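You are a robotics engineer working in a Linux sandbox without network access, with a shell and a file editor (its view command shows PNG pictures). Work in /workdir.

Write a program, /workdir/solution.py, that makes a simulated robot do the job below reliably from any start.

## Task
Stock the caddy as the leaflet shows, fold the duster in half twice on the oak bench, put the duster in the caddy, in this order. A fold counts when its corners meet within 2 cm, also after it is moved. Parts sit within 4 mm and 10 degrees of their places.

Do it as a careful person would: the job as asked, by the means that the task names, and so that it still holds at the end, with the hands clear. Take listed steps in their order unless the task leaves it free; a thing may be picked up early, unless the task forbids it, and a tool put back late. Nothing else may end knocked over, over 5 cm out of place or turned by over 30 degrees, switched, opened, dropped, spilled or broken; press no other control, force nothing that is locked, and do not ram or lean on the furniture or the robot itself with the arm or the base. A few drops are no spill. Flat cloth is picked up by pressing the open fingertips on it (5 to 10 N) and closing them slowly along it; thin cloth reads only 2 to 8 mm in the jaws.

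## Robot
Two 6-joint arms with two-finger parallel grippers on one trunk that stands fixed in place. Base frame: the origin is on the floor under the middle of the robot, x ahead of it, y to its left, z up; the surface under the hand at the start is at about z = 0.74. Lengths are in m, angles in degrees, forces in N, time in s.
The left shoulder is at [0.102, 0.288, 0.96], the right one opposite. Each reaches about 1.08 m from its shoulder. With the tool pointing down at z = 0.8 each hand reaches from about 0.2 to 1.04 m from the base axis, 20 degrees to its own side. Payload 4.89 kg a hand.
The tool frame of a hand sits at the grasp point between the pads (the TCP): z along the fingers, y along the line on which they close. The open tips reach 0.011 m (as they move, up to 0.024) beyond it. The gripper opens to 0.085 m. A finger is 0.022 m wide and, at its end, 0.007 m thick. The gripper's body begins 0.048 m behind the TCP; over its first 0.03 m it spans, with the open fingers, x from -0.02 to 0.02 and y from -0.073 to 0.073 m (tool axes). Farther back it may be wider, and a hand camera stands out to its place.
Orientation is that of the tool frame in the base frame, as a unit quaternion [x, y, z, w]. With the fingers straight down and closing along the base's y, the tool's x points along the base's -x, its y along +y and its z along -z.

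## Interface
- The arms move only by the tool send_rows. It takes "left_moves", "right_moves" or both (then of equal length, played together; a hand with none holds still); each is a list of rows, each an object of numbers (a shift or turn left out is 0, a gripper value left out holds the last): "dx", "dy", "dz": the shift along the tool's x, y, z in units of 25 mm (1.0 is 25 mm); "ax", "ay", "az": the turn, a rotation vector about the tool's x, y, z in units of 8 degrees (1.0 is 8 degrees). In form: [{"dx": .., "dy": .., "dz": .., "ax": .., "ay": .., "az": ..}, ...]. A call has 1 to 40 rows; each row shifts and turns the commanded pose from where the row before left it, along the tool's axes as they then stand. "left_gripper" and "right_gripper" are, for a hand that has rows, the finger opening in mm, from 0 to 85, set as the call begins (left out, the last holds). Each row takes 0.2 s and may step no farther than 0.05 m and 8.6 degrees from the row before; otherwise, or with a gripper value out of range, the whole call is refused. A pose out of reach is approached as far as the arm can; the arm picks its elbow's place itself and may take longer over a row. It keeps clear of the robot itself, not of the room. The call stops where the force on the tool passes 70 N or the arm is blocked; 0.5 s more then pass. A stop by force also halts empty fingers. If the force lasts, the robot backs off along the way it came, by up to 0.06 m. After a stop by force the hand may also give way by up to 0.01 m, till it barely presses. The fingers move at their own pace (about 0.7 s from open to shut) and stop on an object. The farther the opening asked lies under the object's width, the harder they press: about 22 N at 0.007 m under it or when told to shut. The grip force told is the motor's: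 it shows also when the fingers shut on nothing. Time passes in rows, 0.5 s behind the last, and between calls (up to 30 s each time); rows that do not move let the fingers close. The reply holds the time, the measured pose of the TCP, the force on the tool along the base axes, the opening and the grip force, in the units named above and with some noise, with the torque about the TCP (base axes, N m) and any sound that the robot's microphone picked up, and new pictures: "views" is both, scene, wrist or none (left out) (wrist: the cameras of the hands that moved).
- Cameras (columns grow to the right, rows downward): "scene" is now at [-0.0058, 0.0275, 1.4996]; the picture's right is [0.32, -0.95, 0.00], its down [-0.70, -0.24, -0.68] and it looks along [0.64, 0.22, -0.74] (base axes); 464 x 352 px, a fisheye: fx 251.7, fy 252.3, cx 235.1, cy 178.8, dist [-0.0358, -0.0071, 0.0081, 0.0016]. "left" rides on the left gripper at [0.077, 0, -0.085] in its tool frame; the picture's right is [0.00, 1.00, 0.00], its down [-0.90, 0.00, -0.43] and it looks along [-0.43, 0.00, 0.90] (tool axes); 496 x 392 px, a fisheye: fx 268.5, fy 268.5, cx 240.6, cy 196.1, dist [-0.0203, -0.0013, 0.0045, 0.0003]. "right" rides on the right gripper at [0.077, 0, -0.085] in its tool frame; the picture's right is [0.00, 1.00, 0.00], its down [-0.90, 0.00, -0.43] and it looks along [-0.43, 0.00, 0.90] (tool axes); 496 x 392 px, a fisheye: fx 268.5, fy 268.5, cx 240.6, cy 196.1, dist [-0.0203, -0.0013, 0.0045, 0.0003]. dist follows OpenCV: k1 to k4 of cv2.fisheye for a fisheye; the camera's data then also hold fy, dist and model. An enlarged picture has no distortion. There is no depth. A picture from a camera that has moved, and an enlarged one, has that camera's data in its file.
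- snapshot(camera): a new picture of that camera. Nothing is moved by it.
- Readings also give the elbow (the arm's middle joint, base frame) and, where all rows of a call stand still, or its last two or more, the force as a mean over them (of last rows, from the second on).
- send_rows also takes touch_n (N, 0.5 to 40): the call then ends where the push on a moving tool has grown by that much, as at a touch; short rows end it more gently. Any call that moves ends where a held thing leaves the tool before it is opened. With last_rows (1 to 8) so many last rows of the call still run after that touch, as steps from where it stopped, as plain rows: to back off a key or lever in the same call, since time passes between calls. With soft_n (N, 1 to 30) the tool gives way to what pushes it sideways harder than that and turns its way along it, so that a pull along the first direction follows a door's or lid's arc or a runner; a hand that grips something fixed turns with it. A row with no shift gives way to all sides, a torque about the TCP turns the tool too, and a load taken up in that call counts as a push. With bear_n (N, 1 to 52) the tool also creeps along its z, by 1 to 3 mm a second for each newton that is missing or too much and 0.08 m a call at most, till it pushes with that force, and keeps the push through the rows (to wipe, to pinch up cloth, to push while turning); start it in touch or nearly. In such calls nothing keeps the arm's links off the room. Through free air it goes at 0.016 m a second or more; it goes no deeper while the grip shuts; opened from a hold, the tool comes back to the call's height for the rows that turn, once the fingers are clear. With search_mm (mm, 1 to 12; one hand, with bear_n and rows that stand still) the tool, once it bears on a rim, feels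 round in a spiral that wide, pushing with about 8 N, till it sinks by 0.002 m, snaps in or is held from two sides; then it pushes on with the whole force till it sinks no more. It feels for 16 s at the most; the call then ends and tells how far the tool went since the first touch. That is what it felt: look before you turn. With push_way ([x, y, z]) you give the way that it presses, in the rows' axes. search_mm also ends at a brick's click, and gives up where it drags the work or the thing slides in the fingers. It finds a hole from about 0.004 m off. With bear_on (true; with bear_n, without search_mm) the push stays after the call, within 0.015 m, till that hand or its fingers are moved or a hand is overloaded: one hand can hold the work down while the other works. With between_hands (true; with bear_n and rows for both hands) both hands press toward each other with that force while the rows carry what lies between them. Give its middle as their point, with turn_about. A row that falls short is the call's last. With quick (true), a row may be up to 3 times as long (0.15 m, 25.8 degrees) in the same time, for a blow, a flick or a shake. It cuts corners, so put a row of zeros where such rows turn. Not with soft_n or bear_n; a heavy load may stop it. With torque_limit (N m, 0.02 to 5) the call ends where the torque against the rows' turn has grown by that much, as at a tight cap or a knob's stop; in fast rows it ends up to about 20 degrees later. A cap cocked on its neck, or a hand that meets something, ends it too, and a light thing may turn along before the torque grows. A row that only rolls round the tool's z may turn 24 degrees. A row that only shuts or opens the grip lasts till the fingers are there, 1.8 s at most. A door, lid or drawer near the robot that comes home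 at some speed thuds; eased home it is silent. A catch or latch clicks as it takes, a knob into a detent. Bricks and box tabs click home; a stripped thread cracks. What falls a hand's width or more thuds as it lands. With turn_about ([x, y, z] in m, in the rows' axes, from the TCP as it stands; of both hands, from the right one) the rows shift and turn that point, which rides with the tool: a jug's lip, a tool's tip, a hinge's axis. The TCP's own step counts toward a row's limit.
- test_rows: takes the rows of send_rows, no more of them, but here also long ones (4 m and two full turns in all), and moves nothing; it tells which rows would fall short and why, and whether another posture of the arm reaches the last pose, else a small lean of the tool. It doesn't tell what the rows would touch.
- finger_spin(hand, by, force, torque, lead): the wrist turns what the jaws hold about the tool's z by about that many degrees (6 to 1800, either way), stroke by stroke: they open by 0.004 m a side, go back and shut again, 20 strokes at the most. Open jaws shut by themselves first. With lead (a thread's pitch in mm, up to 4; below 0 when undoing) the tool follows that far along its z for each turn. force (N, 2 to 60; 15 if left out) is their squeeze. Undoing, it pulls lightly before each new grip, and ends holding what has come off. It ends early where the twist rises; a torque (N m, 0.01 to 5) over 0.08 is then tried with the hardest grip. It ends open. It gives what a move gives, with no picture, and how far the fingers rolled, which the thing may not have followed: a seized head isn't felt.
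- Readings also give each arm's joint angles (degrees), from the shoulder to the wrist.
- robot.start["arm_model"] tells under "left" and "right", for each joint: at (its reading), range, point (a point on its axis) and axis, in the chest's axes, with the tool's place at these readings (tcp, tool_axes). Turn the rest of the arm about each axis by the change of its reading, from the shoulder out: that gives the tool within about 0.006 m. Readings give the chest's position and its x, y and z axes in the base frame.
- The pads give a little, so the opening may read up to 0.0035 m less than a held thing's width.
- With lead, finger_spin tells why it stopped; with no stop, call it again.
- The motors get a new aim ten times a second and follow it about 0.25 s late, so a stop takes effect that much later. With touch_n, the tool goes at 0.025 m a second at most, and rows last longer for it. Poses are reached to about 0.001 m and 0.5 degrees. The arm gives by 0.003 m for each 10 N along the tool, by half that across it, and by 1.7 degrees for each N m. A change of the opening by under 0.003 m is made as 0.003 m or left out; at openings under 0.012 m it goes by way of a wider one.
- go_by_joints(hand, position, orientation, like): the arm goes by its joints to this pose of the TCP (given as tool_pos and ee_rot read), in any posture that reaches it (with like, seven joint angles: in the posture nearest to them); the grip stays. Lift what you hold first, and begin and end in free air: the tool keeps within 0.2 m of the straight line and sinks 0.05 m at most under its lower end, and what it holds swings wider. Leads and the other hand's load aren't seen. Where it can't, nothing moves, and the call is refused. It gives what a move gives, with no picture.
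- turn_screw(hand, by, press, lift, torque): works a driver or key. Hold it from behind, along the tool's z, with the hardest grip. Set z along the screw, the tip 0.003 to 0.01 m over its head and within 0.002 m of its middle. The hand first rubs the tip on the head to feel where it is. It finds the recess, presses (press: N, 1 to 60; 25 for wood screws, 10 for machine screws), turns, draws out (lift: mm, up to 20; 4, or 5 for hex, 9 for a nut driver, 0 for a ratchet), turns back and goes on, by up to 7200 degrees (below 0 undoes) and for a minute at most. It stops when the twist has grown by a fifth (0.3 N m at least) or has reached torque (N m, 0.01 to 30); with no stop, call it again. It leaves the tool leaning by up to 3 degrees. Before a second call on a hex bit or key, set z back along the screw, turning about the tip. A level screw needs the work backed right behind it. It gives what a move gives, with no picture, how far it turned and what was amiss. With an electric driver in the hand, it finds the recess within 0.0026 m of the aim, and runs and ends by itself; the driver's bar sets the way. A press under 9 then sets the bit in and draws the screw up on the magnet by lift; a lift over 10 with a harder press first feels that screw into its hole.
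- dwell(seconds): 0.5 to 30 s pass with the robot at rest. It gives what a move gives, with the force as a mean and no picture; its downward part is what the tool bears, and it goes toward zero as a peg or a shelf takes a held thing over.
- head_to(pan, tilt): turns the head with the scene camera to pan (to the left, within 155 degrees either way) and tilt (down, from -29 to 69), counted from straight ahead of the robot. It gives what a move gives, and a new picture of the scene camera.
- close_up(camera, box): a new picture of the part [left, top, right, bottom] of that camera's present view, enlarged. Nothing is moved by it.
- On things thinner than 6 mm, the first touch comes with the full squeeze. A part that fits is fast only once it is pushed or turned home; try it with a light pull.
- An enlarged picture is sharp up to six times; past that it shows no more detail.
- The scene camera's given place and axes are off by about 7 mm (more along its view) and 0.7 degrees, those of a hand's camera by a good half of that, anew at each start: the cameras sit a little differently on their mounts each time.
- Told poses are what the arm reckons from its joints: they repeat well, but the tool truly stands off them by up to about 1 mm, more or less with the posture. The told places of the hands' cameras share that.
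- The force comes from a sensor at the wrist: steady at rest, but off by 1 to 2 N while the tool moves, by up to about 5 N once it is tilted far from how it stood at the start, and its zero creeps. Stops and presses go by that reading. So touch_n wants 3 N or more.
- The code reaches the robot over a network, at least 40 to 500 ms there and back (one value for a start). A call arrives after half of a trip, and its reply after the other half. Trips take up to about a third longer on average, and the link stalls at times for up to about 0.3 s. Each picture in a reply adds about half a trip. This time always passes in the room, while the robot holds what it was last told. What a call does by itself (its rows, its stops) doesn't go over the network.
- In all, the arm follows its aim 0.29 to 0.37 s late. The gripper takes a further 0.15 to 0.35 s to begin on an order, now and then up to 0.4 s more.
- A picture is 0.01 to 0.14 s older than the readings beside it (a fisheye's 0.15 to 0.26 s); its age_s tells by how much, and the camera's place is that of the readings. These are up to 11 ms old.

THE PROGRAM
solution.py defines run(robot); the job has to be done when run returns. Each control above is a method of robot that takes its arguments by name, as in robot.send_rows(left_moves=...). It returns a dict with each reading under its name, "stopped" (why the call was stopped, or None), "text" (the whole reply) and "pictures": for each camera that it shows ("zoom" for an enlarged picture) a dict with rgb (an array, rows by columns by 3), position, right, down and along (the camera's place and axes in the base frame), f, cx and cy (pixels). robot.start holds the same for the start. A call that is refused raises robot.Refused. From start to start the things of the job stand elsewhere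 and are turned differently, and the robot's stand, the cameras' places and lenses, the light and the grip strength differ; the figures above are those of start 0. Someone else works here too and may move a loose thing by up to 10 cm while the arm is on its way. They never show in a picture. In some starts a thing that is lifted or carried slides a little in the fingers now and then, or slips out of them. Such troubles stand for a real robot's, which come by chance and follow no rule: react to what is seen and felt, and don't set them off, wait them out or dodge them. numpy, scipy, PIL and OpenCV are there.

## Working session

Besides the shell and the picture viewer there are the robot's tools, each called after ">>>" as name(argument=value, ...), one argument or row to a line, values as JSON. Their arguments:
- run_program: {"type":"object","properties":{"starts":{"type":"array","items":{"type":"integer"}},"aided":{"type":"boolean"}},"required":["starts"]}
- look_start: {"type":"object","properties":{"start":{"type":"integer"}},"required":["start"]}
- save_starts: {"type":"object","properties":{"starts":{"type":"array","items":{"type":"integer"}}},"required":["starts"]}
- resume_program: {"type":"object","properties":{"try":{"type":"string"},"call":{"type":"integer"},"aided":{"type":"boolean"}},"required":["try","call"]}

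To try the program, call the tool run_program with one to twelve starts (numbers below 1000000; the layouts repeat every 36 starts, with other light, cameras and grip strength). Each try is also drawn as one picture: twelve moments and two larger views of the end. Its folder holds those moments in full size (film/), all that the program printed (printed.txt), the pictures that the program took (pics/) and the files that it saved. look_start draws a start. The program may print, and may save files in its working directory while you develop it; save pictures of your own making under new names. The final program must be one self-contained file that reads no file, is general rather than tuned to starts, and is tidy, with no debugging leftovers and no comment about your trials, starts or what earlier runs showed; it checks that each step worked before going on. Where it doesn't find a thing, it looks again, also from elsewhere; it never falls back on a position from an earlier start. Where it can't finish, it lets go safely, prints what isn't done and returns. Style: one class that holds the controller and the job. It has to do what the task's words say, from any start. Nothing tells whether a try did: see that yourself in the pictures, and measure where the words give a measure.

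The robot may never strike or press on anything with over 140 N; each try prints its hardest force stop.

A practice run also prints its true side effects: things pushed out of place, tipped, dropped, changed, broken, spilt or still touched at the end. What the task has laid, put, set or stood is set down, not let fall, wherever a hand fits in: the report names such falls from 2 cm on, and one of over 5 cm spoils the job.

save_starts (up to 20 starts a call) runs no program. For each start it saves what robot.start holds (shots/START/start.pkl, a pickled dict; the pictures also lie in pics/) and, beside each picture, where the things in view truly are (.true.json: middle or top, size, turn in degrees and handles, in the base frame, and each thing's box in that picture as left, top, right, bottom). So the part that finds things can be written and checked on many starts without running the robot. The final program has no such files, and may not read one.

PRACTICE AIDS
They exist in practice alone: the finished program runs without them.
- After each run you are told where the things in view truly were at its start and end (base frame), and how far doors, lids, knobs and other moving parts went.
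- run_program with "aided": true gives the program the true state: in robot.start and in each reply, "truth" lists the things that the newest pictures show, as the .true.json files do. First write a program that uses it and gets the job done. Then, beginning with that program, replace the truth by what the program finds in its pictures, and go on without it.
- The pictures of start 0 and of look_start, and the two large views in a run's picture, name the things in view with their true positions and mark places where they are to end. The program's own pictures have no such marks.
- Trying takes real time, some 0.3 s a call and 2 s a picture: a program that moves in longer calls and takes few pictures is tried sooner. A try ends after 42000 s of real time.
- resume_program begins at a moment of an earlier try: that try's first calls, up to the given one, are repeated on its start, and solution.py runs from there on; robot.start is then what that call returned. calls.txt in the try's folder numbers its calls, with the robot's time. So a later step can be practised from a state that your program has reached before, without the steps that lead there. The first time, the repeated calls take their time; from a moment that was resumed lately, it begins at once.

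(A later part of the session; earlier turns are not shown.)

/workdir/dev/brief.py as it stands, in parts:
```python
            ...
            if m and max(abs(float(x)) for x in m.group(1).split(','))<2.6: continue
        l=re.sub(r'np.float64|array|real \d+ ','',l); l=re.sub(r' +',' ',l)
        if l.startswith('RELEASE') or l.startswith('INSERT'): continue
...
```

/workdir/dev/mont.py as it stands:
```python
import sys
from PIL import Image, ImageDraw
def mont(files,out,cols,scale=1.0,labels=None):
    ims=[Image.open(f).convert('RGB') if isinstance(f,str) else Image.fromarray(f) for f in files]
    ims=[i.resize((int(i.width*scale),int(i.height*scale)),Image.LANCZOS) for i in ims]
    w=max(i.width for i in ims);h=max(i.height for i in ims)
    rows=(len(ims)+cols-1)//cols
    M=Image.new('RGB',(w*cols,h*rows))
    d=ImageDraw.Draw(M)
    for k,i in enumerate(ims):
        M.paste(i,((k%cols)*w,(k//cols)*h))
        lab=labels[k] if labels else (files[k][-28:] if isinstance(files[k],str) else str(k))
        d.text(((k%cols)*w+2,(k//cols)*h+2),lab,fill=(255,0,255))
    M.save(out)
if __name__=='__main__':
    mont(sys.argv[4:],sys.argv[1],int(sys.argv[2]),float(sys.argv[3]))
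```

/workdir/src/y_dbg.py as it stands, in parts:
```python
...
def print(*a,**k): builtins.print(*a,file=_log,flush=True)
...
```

```bash
cd /workdir && for s in 122 140; do echo "== $s"; sed 's/np.float64//g; s/  */ /g' runs/026_start$s/log.txt | grep -v "^SCAN\|^CAL\|^seated" | cut -c1-150 | sed -n "$([ $s = 122 ] && echo 8,40p || echo 26,60p)"; done
```

```text
== 122
PICK brush ('left', 0, (-0.0), 0.0241, array([ 0.529, 0.396, 0.796, -36.254, 0.111, -0.398])) t 89 real 93 c 37 w 16
 truth: stubby brush [0.586, 0.098, 0.8] tilt 1 yaw -52.0 c 39
 truth: stubby brush [0.578, 0.012, 0.799] tilt 1 yaw -50.0 c 40
 truth: stubby brush [0.578, 0.011, 0.778] tilt 1 yaw -50.0 c 41
RELEASE left [ 0.5782 0.0115 0.7874 -25.8776 -0.0603 0.2489] [0.6, -0.8, 0.8] 0.0241 t 104 real 113 c 41 w 16
 LOC brush c [577.8, 12.1, 774.1] tilt 0 hd 0 q [0.78 0.66] tot 1602 ERR [-0.2, 1.1, -2.9] truetilt 0 0.4s
PICK brush ('right', 0, (0.0006), 0.0235, array([ 0.578, 0.012, 0.787, 28.128, 0.139, -0.083])) t 132 real 139 c 53 w 19
 truth: stubby brush [0.682, -0.15, 0.828] tilt 0 yaw -24.0 c 54
HOLE [-0.0006 -0.0003]
 truth: stubby brush [0.672, -0.155, 0.758] tilt 90 yaw 71.0 c 56
STOP c 56 stopped in row 5 (right hand): the held thing left the tool; the commanded pose is now the measured one
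SHORT c 56 {'right': [-0.018, 0.0, 0.0]}
INSERT brush True t 142 real 152 c 57 w 20
CADDY [ 0.6487 -0.224 0. ] [0.648, -0.225, 0.755] t 145 real 157 c 59 w 21
 LOC brush c [674.8, -152.0, 756.1] tilt 90 hd -32 q [0.64 0.45] tot 1932 ERR [2.8, 4.0, -1.9] truetilt 90 0.8s
 LOC brush c [672.3, -155.4, 754.8] tilt 90 hd -22 q [0.81 0.67] tot 2606 ERR [0.3, 0.6, -3.2] truetilt 90 0.6s
RELEASE right [ 0.6746 -0.156 0.7797 -21.5632 0.0483 -0.3593] [-0.2, 0.2, 0.5] 0.0425 t 172 real 182 c 71 w 26
PICK brush None t 175 real 185 c 73 w 26
 LOC brush c [672.5, -155.3, 754.9] tilt 90 hd -21 q [0.82 0.68] tot 2622 ERR [0.5, 0.7, -3.1] truetilt 90 0.6s
RELEASE right [ 0.6748 -0.156 0.78 -20.7326 0.0206 0.1127] [-0.9, -0.5, 0.4] 0.0425 t 191 real 200 c 80 w 28
PICK brush None t 195 real 203 c 82 w 28
 LOC brush c [672.9, -154.8, 754.7] tilt 90 hd -21 q [0.82 0.68] tot 2615 ERR [0.9, 1.2, -3.3] truetilt 90 0.7s
RELEASE right [ 0.6754 -0.1553 0.7799 -20.866 -0.0623 -0.3383] [-0.2, -0.5, 0.3] 0.0425 t 211 real 219 c 89 w 30
PICK brush None t 214 real 223 c 91 w 30
 LOC brush c [672.5, -154.6, 755.3] tilt 90 hd -20 q [0.82 0.68] tot 2625 ERR [0.5, 1.4, -2.7] truetilt 90 0.7s
RELEASE right [ 0.6753 -0.1555 0.7797 -19.923 -0.1525 -0.2059] [-0.2, -0.1, 0.7] 0.0422 t 230 real 238 c 98 w 32
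PICK brush None t 233 real 241 c 100 w 32
 LOC brush c [672.5, -154.9, 755.2] tilt 90 hd -20 q [0.82 0.69] tot 2631 ERR [0.5, 1.1, -2.8] truetilt 90 0.6s
RELEASE right [ 0.6755 -0.1551 0.7799 -19.4519 0.2452 0.0742] [-0.3, 0.0, 0.6] 0.0425 t 249 real 255 c 107 w 34
PICK brush None t 252 real 259 c 109 w 34
 LOC brush c [672.5, -155.1, 755.4] tilt 90 hd -21 q [0.81 0.68] tot 2621 ERR [0.5, 0.9, -2.6] truetilt 90 0.6s
STOP c 116 stopped in row 15 (right hand): the force on the tool passed its limit at 70 N (the readings are from after the stop); the commanded pose i
RELEASE right [ 0.6755 -0.156 0.7796 -20.8453 -0.0622 -0.3379] [0.1, 0.1, 0.4] 0.0425 t 268 real 274 c 116 w 36
== 140
 truth: stubby brush [0.699, -0.098, 0.826] tilt 0 yaw -169.0 c 82
 truth: stubby brush [0.7, -0.098, 0.792] tilt 1 yaw -169.0 c 83
TOUCH -0.0035 [-0.1, -0.1, 2.6] -45.0
RELEASE right [ 0.7015 -0.0991 0.8003 -44.6668 0.2802 0.3804] [-0.1, -0.1, 2.6] 0.0238 t 185 real 201 c 83 w 27
INSERT brush True t 188 real 204 c 85 w 27
CADDY [ 0.5988 -0.1737 0. ] [0.598, -0.175, 0.755] t 191 real 207 c 87 w 28
 LOC air puffer c [475.5, 508.9, 795.7] tilt 0 hd 0 q [0.92 0.93] tot 3044 ERR [0.5, -0.1, 0.7] truetilt 0 0.5s
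PICK air puffer ('left', 0, (0.0011), 0.0355, array([ 0.476, 0.509, 0.801, 39.007, -0.115, 0.324])) t 212 real 230 c 97 w 31
 truth: air puffer [0.536, 0.16, 0.803] tilt 1 yaw 159.0 c 99
 truth: air puffer [0.529, 0.072, 0.8] tilt 1 yaw 147.0 c 100
 truth: air puffer [0.529, 0.073, 0.786] tilt 1 yaw 147.0 c 101
RELEASE left [ 0.5292 0.0726 0.7921 -24.9581 -0.1367 -0.0872] [0.8, 0.3, 0.6] 0.0351 t 226 real 247 c 101 w 31
 LOC air puffer c [529.4, 73.6, 787.2] tilt 0 hd 0 q [0.94 0.93] tot 2947 ERR [0.4, 0.6, 1.2] truetilt 0 0.5s
PICK air puffer ('right', 0, (0.0007), 0.0347, array([ 0.53 , 0.073, 0.792, 33.936, -0.11 , -0.033])) t 252 real 273 c 113 w 34
 truth: air puffer [0.612, -0.221, 0.767] tilt 81 yaw 175.0 c 114
STOP c 114 stopped in row 28 (right hand): the held thing left the tool; the commanded pose is now the measured one
SHORT c 114 {'right': [-0.001, -0.001, -0.0]}
INSERT air puffer True t 260 real 282 c 115 w 34
CADDY [ 0.5988 -0.1737 0. ] [0.598, -0.175, 0.755] t 263 real 288 c 117 w 35
 LOC air puffer c [614.0, -220.9, 765.3] tilt 80 hd -95 q [0.91 0.91] tot 4069 ERR [2.0, -0.9, -1.7] truetilt 80 0.8s
 LOC air puffer c [614.2, -221.0, 764.7] tilt 80 hd -95 q [0.93 0.91] tot 3971 ERR [2.2, -1.0, -2.3] truetilt 80 0.6s
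 truth: air puffer [0.615, -0.22, 0.767] tilt 80 yaw 175.0 c 130
PICK air puffer ('right', 40, (0.0128), 0.0347, array([ 0.616, -0.222, 0.771, -95.264, -3.656, -39.909])) t 289 real 315 c 130 w 40
 truth: air puffer [0.484, -0.036, 0.762] tilt 79 yaw 160.0 c 132
STOP c 132 stopped in row 35 (right hand): the held thing left the tool; the commanded pose is now the measured one
SHORT c 132 {'right': [0.008, -0.023, -0.0]}
 LOC air puffer c [485.5, -38.0, 760.4] tilt 80 hd -149 q [0.94 0.96] tot 3971 ERR [0.5, 0.0, -0.6] truetilt 80 0.7s
 LOC air puffer c [485.7, -37.1, 759.7] tilt 80 hd -149 q [0.91 0.92] tot 3867 ERR [0.7, 0.9, -1.3] truetilt 80 0.7s
RELEASE right [ 0.4903 -0.0343 0.7835 31.3242 0. 0. ] [-0.7, 0.8, 1.9] 0.0593 t 319 real 351 c 145 w 45
PICK air puffer None t 322 real 354 c 147 w 45
 LOC air puffer c [485.1, -37.6, 760.5] tilt 80 hd -149 q [0.92 0.91] tot 3860 ERR [0.1, 0.4, -0.5] truetilt 80 0.5s
RELEASE right [ 0.4899 -0.0347 0.7831 31.1034 0.0182 0.3621] [0.0, 1.3, 2.4] 0.0589 t 336 real 366 c 154 w 47
PICK air puffer None t 338 real 369 c 156 w 47
 LOC air puffer c [485.3, -37.7, 760.8] tilt 80 hd -149 q [0.92 0.91] tot 3857 ERR [0.3, 0.3, -0.2] truetilt 80 0.5s
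RELEASE right [ 0.4899 -0.035 0.7831 31.2139 -0.0925 0.3311] [0.1, 0.3, 1.2] 0.0597 t 352 real 383 c 163 w 49
```

```bash
cd /workdir && ls runs/001*/pics runs/002*/pics 2>/dev/null | head -20; python - <<'E'
import glob,os
from PIL import Image
fs=sorted(glob.glob('/workdir/runs/00[1-3]*/pics/*zoom*.png')); print(len(fs),fs[:8])
E
```

```text
5 ['/workdir/runs/003_start0/pics/003_zoom.png', '/workdir/runs/003_start0/pics/004_zoom.png', '/workdir/runs/003_start0/pics/005_zoom.png', '/workdir/runs/003_start0/pics/006_zoom.png', '/workdir/runs/003_start0/pics/007_zoom.png']
```

```bash
cd /workdir && python dev/mont.py dev/o.png 3 1.0 runs/003_start0/pics/00[3-7]_zoom.png
```

```text
(no output)
```

View /workdir/dev/o.png

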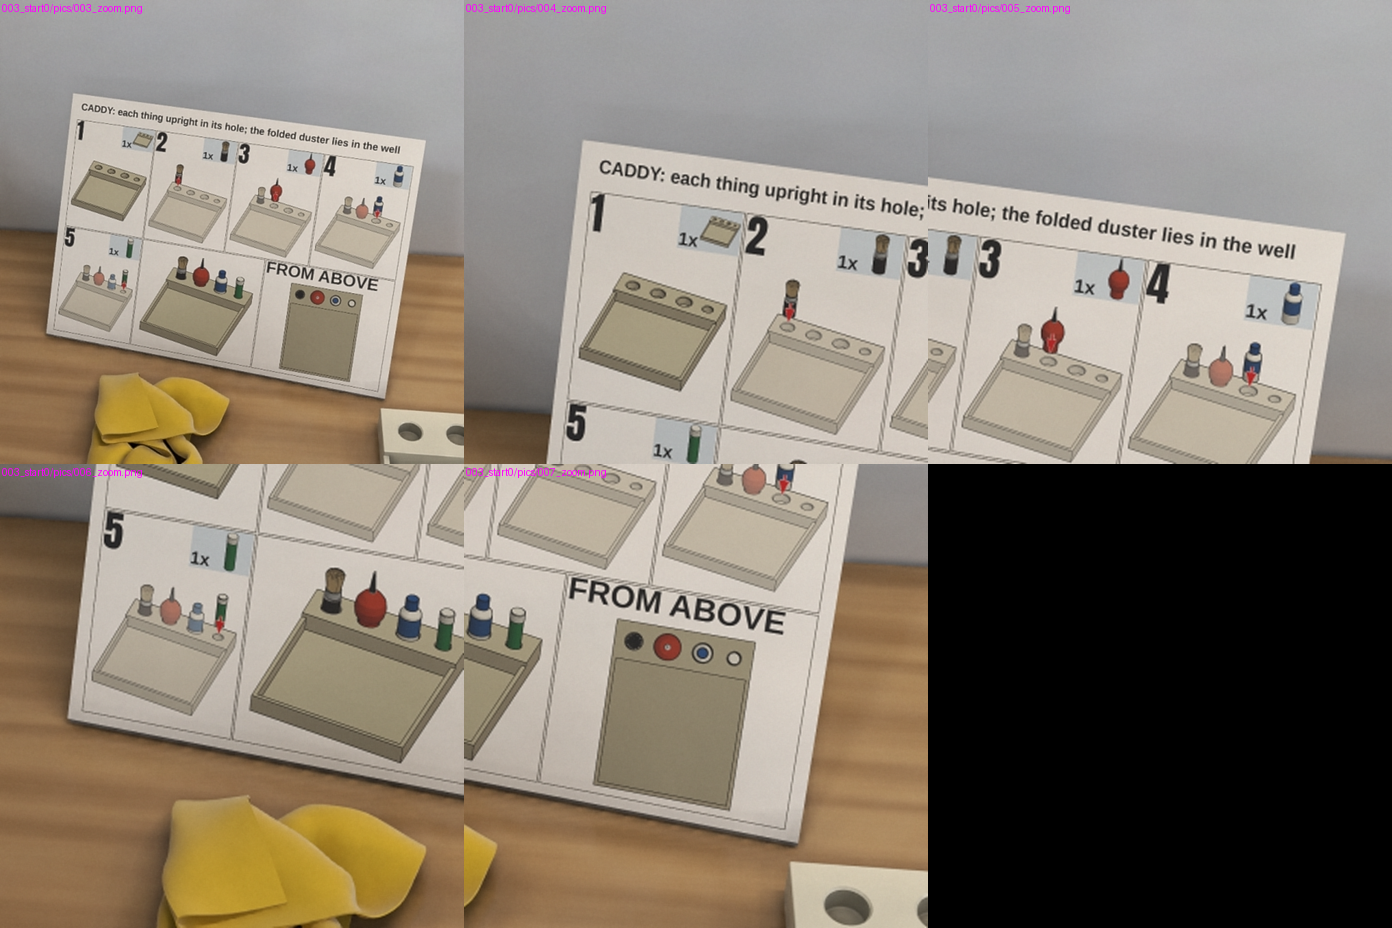

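```bash
cd /workdir; ls; wc -l src/*
```

```text
__pycache__
dev
log.txt
pics
runs
shots
solution.py
src
start0
  159 src/a_head.py
   79 src/b_1caddy.py
  143 src/b_2parts.py
  152 src/c_motion.py
   66 src/d_1bearings.py
  291 src/d_2stock.py
  242 src/e_cloth.py
   62 src/y_dbg.py
    7 src/z1.py
   29 src/z2.py
    6 src/z3.py
 1236 total
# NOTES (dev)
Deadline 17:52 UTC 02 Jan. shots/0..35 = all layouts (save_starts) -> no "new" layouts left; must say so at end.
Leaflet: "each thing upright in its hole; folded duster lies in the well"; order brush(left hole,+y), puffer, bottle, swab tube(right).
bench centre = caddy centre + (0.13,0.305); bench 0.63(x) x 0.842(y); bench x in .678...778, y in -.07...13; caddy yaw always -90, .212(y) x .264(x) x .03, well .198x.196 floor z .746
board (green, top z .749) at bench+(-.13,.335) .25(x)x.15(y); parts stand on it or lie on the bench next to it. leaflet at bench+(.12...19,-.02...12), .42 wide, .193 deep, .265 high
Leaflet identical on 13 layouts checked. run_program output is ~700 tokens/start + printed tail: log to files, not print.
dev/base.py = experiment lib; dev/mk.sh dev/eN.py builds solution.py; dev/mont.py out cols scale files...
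Sim speed: ~1x real when cloth untouched, ~4x slower once cloth is touched. Pinch (open 45, touch, bear_n 7, close in steps) works; TCP z ~0.7654 closed, width .0024 on a corner.
Hanging by corner: kite, flaps inward, adjacent corners near axis.
```

```bash
cd /workdir; cat src/a_head.py src/b_1caddy.py
```

```text
"""Stock the caddy, fold the duster twice on the bench and lay it in the caddy's well.

A pose is [x, y, z, yaw, lean_x, lean_y]: the TCP in the base frame (m), the turn of the
downward tool about the vertical, and how far its wrist leans toward +x and +y (degrees).
"""
from itertools import product
from types import SimpleNamespace

import cv2
import numpy as np
from scipy.ndimage import gaussian_filter1d, map_coordinates, maximum_filter1d
from scipy.optimize import least_squares, minimize
from scipy.spatial.transform import Rotation

HANDS = ("left", "right")
OTHER = {"left": "right", "right": "left"}
SIDE = {"left": 1, "right": -1}
BASE_AXIS = {"left": np.array([0.06, 0.42]), "right": np.array([0.06, -0.42])}
TOOL_DOWN = Rotation.from_quat([0, 1, 0, 0])
CAMERA_PLACE = np.array([0.077, 0.0, -0.085])
CAMERA_AXES = np.array([[0, 1, 0], [-0.903, 0, -0.4297], [-0.4297, 0, 0.903]]).T

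BENCH_Z = 0.74
TIP = 0.0255            # from the TCP to the shut fingertips
TRAVEL_Z = 0.90         # the fingertips clear everything that stands on the bench
DUSTER = 0.315          # side of the duster
EMPTY = 0.0012          # jaws that read less than this hold nothing


class Trouble(Exception):
    """A step that cannot be finished."""


def unit(v):
    return np.asarray(v, float) / (np.linalg.norm(v) + 1e-12)


def heading(v):
    return np.degrees(np.arctan2(v[1], v[0]))


def direction(angle):
    return np.array([np.cos(np.radians(angle)), np.sin(np.radians(angle))])


def wrap(angle, middle=0.0, span=360.0):
    return (angle - middle + span / 2) % span - span / 2 + middle


def at(xy, z):
    return np.array([xy[0], xy[1], z], float)


def pose(place, yaw=0.0, lean=(0.0, 0.0)):
    return np.array([*place, yaw, *lean], float)


def shifted(q, xy=(0.0, 0.0), dz=0.0):
    return q + [xy[0], xy[1], dz, 0, 0, 0]


def rotation(q):
    lean = Rotation.from_rotvec([-q[5], q[4], 0], degrees=True)
    return lean * Rotation.from_euler("z", q[3], degrees=True) * TOOL_DOWN


def project(view, points):
    """Pixels of base-frame points."""
    p = (np.asarray(points, float) - view.place) @ view.axes
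    if view.dist is None:
        return p[..., :2] / p[..., 2:] * view.focus + view.centre
    r = np.hypot(p[..., 0], p[..., 1]) + 1e-12
    t = np.arctan2(r, p[..., 2])
    bent = t * np.polyval([*view.dist[::-1], 1], t * t)
    return p[..., :2] * (bent / r)[..., None] * view.focus + view.centre


def plan_view(view, centre, half, z, grain=0.001):
    """The picture laid onto a level plane, and the xy of each of its pixels."""
    ahead, across = (np.arange(h - grain / 2, -h, -grain) for h in half)
    grid = np.stack(np.broadcast_arrays(centre[0] + ahead[:, None], centre[1] + across, z), -1)
    pixels = project(view, grid).astype(np.float32)
    return cv2.remap(view.rgb, pixels[..., 0], pixels[..., 1], cv2.INTER_LINEAR), grid[..., :2]


def hues(rgb, blur=1.0):
    """Log ratios red/green and green/blue, and the log brightness."""
    level = np.log(cv2.GaussianBlur(rgb.astype(np.float32), (0, 0), blur) + 8)
    return level[..., 0] - level[..., 1], level[..., 1] - level[..., 2], level.mean(-1)


def is_duster(rgb):
    red, yellow, _ = hues(rgb)
    return (yellow > 0.56) & (red > 0.03) & (red < 0.4)


def is_board(rgb):
    red, yellow, _ = hues(rgb, 2)
    return (red < 0) & (yellow - red > 0.2)


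def largest_outline(mask, grid, step=0.002):
    """Counter-clockwise outline of the largest patch, evenly spaced, and its area."""
    mask = cv2.morphologyEx(mask.astype(np.uint8), cv2.MORPH_CLOSE, np.ones((3, 3)))
    patches = cv2.findContours(mask, cv2.RETR_EXTERNAL, cv2.CHAIN_APPROX_NONE)[0]
    patch = max(patches, key=cv2.contourArea, default=())
    if len(patch) < 20:
        return None, 0.0
    ring = grid[patch[:, 0, 1], patch[:, 0, 0]]
    area = np.sum(ring[:, 0] * np.roll(ring[:, 1], -1) - ring[:, 1] * np.roll(ring[:, 0], -1)) / 2
    ring = np.vstack([ring, ring[:1]])[::1 if area > 0 else -1]
    along = np.r_[0, np.cumsum(np.hypot(*np.diff(ring, axis=0).T))]
    stops = np.arange(0, along[-1], step)
    return np.c_[np.interp(stops, along, ring[:, 0]), np.interp(stops, along, ring[:, 1])], abs(area)


def fit_quad(outline):
    """Four straight edges through an outline; corners near-left, near-right, far-right, far-left."""
    turn = wrap(cv2.minAreaRect(np.float32(outline * 1000))[2], 0, 90)
    lines = []
    for normal in (direction(turn + a) for a in (180, 270, 0, 90)):
        tangent = np.array([-normal[1], normal[0]])
        u, v = outline @ tangent, outline @ normal
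        edge = (np.abs(u - (u.max() + u.min()) / 2) < 0.38 * np.ptp(u)) & (v > (v.max() + v.min()) / 2)
        slope, offset = np.polyfit(u[edge], v[edge], 1)
        lines.append(np.r_[normal - slope * tangent, offset] / np.hypot(1, slope))
    lines = np.array(lines)
    corners = np.array([np.linalg.solve(lines[[i - 1, i], :2], lines[[i - 1, i], 2]) for i in range(4)])
    return SimpleNamespace(
        corners=corners,
        edges=np.hypot(*(np.roll(corners, -1, 0) - corners).T),
        stray=np.abs((outline @ lines[:, :2].T - lines[:, 2]).max(1)).max(),
        gaps=np.array([np.hypot(*(outline - c).T).min() for c in corners]))


def outline_tips(outline):
    """Convex bends of an outline, each rated by how much it looks like a corner of the cloth."""
    ring = gaussian_filter1d(outline, 1, axis=0, mode="wrap")
    back, ahead = np.roll(ring, 12, 0) - ring, np.roll(ring, -12, 0) - ring
    bend = (heading(back.T) - heading(ahead.T)) % 360
    tips = []
    for i in np.nonzero((-bend == maximum_filter1d(-bend, 21, mode="wrap")) & (bend < 160))[0]:
        arms, waviness = [], 0.0
        for way in (-1, 1):
            arm = ring[(i + way * np.arange(3, 26)) % len(ring)]
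            _, spread, axes = np.linalg.svd(arm - arm.mean(0))
            arms.append(axes[0] * np.sign(axes[0] @ (arm[-1] - arm[0])))
            waviness += spread[1] / np.sqrt(len(arm))
        angle = np.degrees(np.arccos(np.clip(arms[0] @ arms[1], -1, 1)))
        inward = unit(ring[(i + np.arange(-15, 16)) % len(ring)].mean(0) - ring[i])
        merit = -max(0, angle - 100) / 25 - max(0, 80 - angle) / 80 - min(waviness, 0.006) / 0.004
        tips.append(SimpleNamespace(index=i, place=ring[i], inward=inward, bend=bend[i], merit=merit))
    return tips


def outside(polygon, point):
    """Distance of a point from a polygon, negative inside."""
    return -cv2.pointPolygonTest(np.float32(polygon * 1000), tuple(map(float, point * 1000)), True) / 1000



CADDY = np.array([0.264, 0.212])     # along and across its own axes
CADDY_Z = 0.77
HOLE_Z = 0.7685                      # where the chamfer of a hole ends
HOLES = np.array([[0.102, 0.076], [0.102, 0.024], [0.102, -0.030], [0.102, -0.078]])
HOLE_RADII = np.array([0.01275, 0.01375, 0.01475, 0.00975])
HOLE_DEPTH = 0.016
WELL = np.array([-0.027, 0.0])
WELL_SIDE = 0.198


def placed(frame, points):
    """Base-frame xy of points that are given in a frame [x, y, yaw]."""
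    return frame[:2] + np.asarray(points) @ [direction(frame[2]), direction(frame[2] + 90)]


def rectangle(frame, size):
    return placed(frame, np.array([[1, 1], [-1, 1], [-1, -1], [1, -1]]) * size / 2)


def match_caddy(view, centre, half, grain=0.002):
    """Frame of the pale tray with its rim, its shaded well and its row of holes, and how well it matches."""
    def fine(levels):
        return np.float32(levels - cv2.GaussianBlur(levels, (0, 0), 6))

    picture, grid = plan_view(view, centre, half, CADDY_Z, grain)
    blue = fine(np.log(picture[..., 2] + 20.0)).clip(-0.2, 0.2)
    steps = np.arange(0.18, -0.181, -grain)
    around = np.stack(np.meshgrid(steps, steps, indexing="ij"), -1)
    best = (0.0, None)
    for yaw in np.arange(-45, 46, 1.5):
        own = placed(np.array([0, 0, -yaw]), around)
        beyond = (np.abs(own) > CADDY / 2).any(-1)
        in_hole = (np.linalg.norm(own[..., None, :] - HOLES, axis=-1) < HOLE_RADII).any(-1)
        from_wall = (WELL_SIDE / 2 - np.abs(own - WELL)).min(-1)
        shade = np.select([beyond, in_hole, from_wall > 0], [0, 0.5, np.interp(from_wall, [0.003, 0.015], [0.5, 0.9])], 1)
        _, score, _, (column, row) = cv2.minMaxLoc(cv2.matchTemplate(blue, fine(shade), cv2.TM_CCORR_NORMED))
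        if score > best[0]:
            best = (score, np.r_[grid[row, column] - 0.179, yaw])
    return best[::-1]


def fit_hole(view, centre, radius):
    """Middle of the dark round hole near centre; None if there is none."""
    picture, grid = plan_view(view, centre, (radius + 0.02,) * 2, HOLE_Z)
    reach = int(radius * 1000) + 4
    disc = np.hypot(*np.indices((2 * reach + 1,) * 2) - reach) > radius * 1000
    column, row = cv2.minMaxLoc(cv2.matchTemplate(picture[..., 1], np.uint8(disc), cv2.TM_CCOEFF_NORMED))[3]
    centre = grid[row + reach, column + reach]
    light = cv2.GaussianBlur(np.log(view.rgb.mean(-1) + 8), (0, 0), 1)
    rays = direction(np.arange(0, 360, 6)).T
    for slack in (0.004, 0.002):
        steps = radius + np.arange(-slack, slack, 0.0001)
        points = centre + rays[:, None] * steps[:, None]
        pixels = project(view, np.dstack([points, np.full(points.shape[:2], HOLE_Z)]))
        rise = gaussian_filter1d(map_coordinates(light, pixels.T[::-1], order=1).T, 4, order=1)
        rim = points[np.arange(len(rays)), rise.argmax(1)]
        fit = least_squares(lambda p: (np.hypot(*(rim - p[:2]).T) - p[2]) * 1000, [*centre, radius],
                            loss="cauchy", f_scale=0.4)
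        centre = fit.x[:2]
    round_enough = np.mean(np.abs(fit.fun) < 0.8) > 0.7 and abs(fit.x[2] - radius) < 0.0015
    return centre if round_enough and np.median(rise.max(1)) > 0.006 else None


def remounted(view, error):
    """The view from a camera that is shifted and turned by error, along its own axes."""
    return SimpleNamespace(**dict(vars(view), place=view.place + view.axes @ error[:3],
                                  axes=view.axes @ Rotation.from_rotvec(error[3:]).as_matrix()))


def front_edge(views, centre):
    """The x of the step in colour that runs across the bench and stays in place from view to view."""
    steps = []
    for view in views:
        picture, grid = plan_view(view, centre, (0.16, 0.2), BENCH_Z)
        slope = gaussian_filter1d(np.log(picture + 8.0), 2, axis=0, order=1)
        steps.append(np.abs(np.median(slope, axis=1)).sum(-1))
    return grid[np.argmax(np.min(steps, axis=0)), 0, 0]
```

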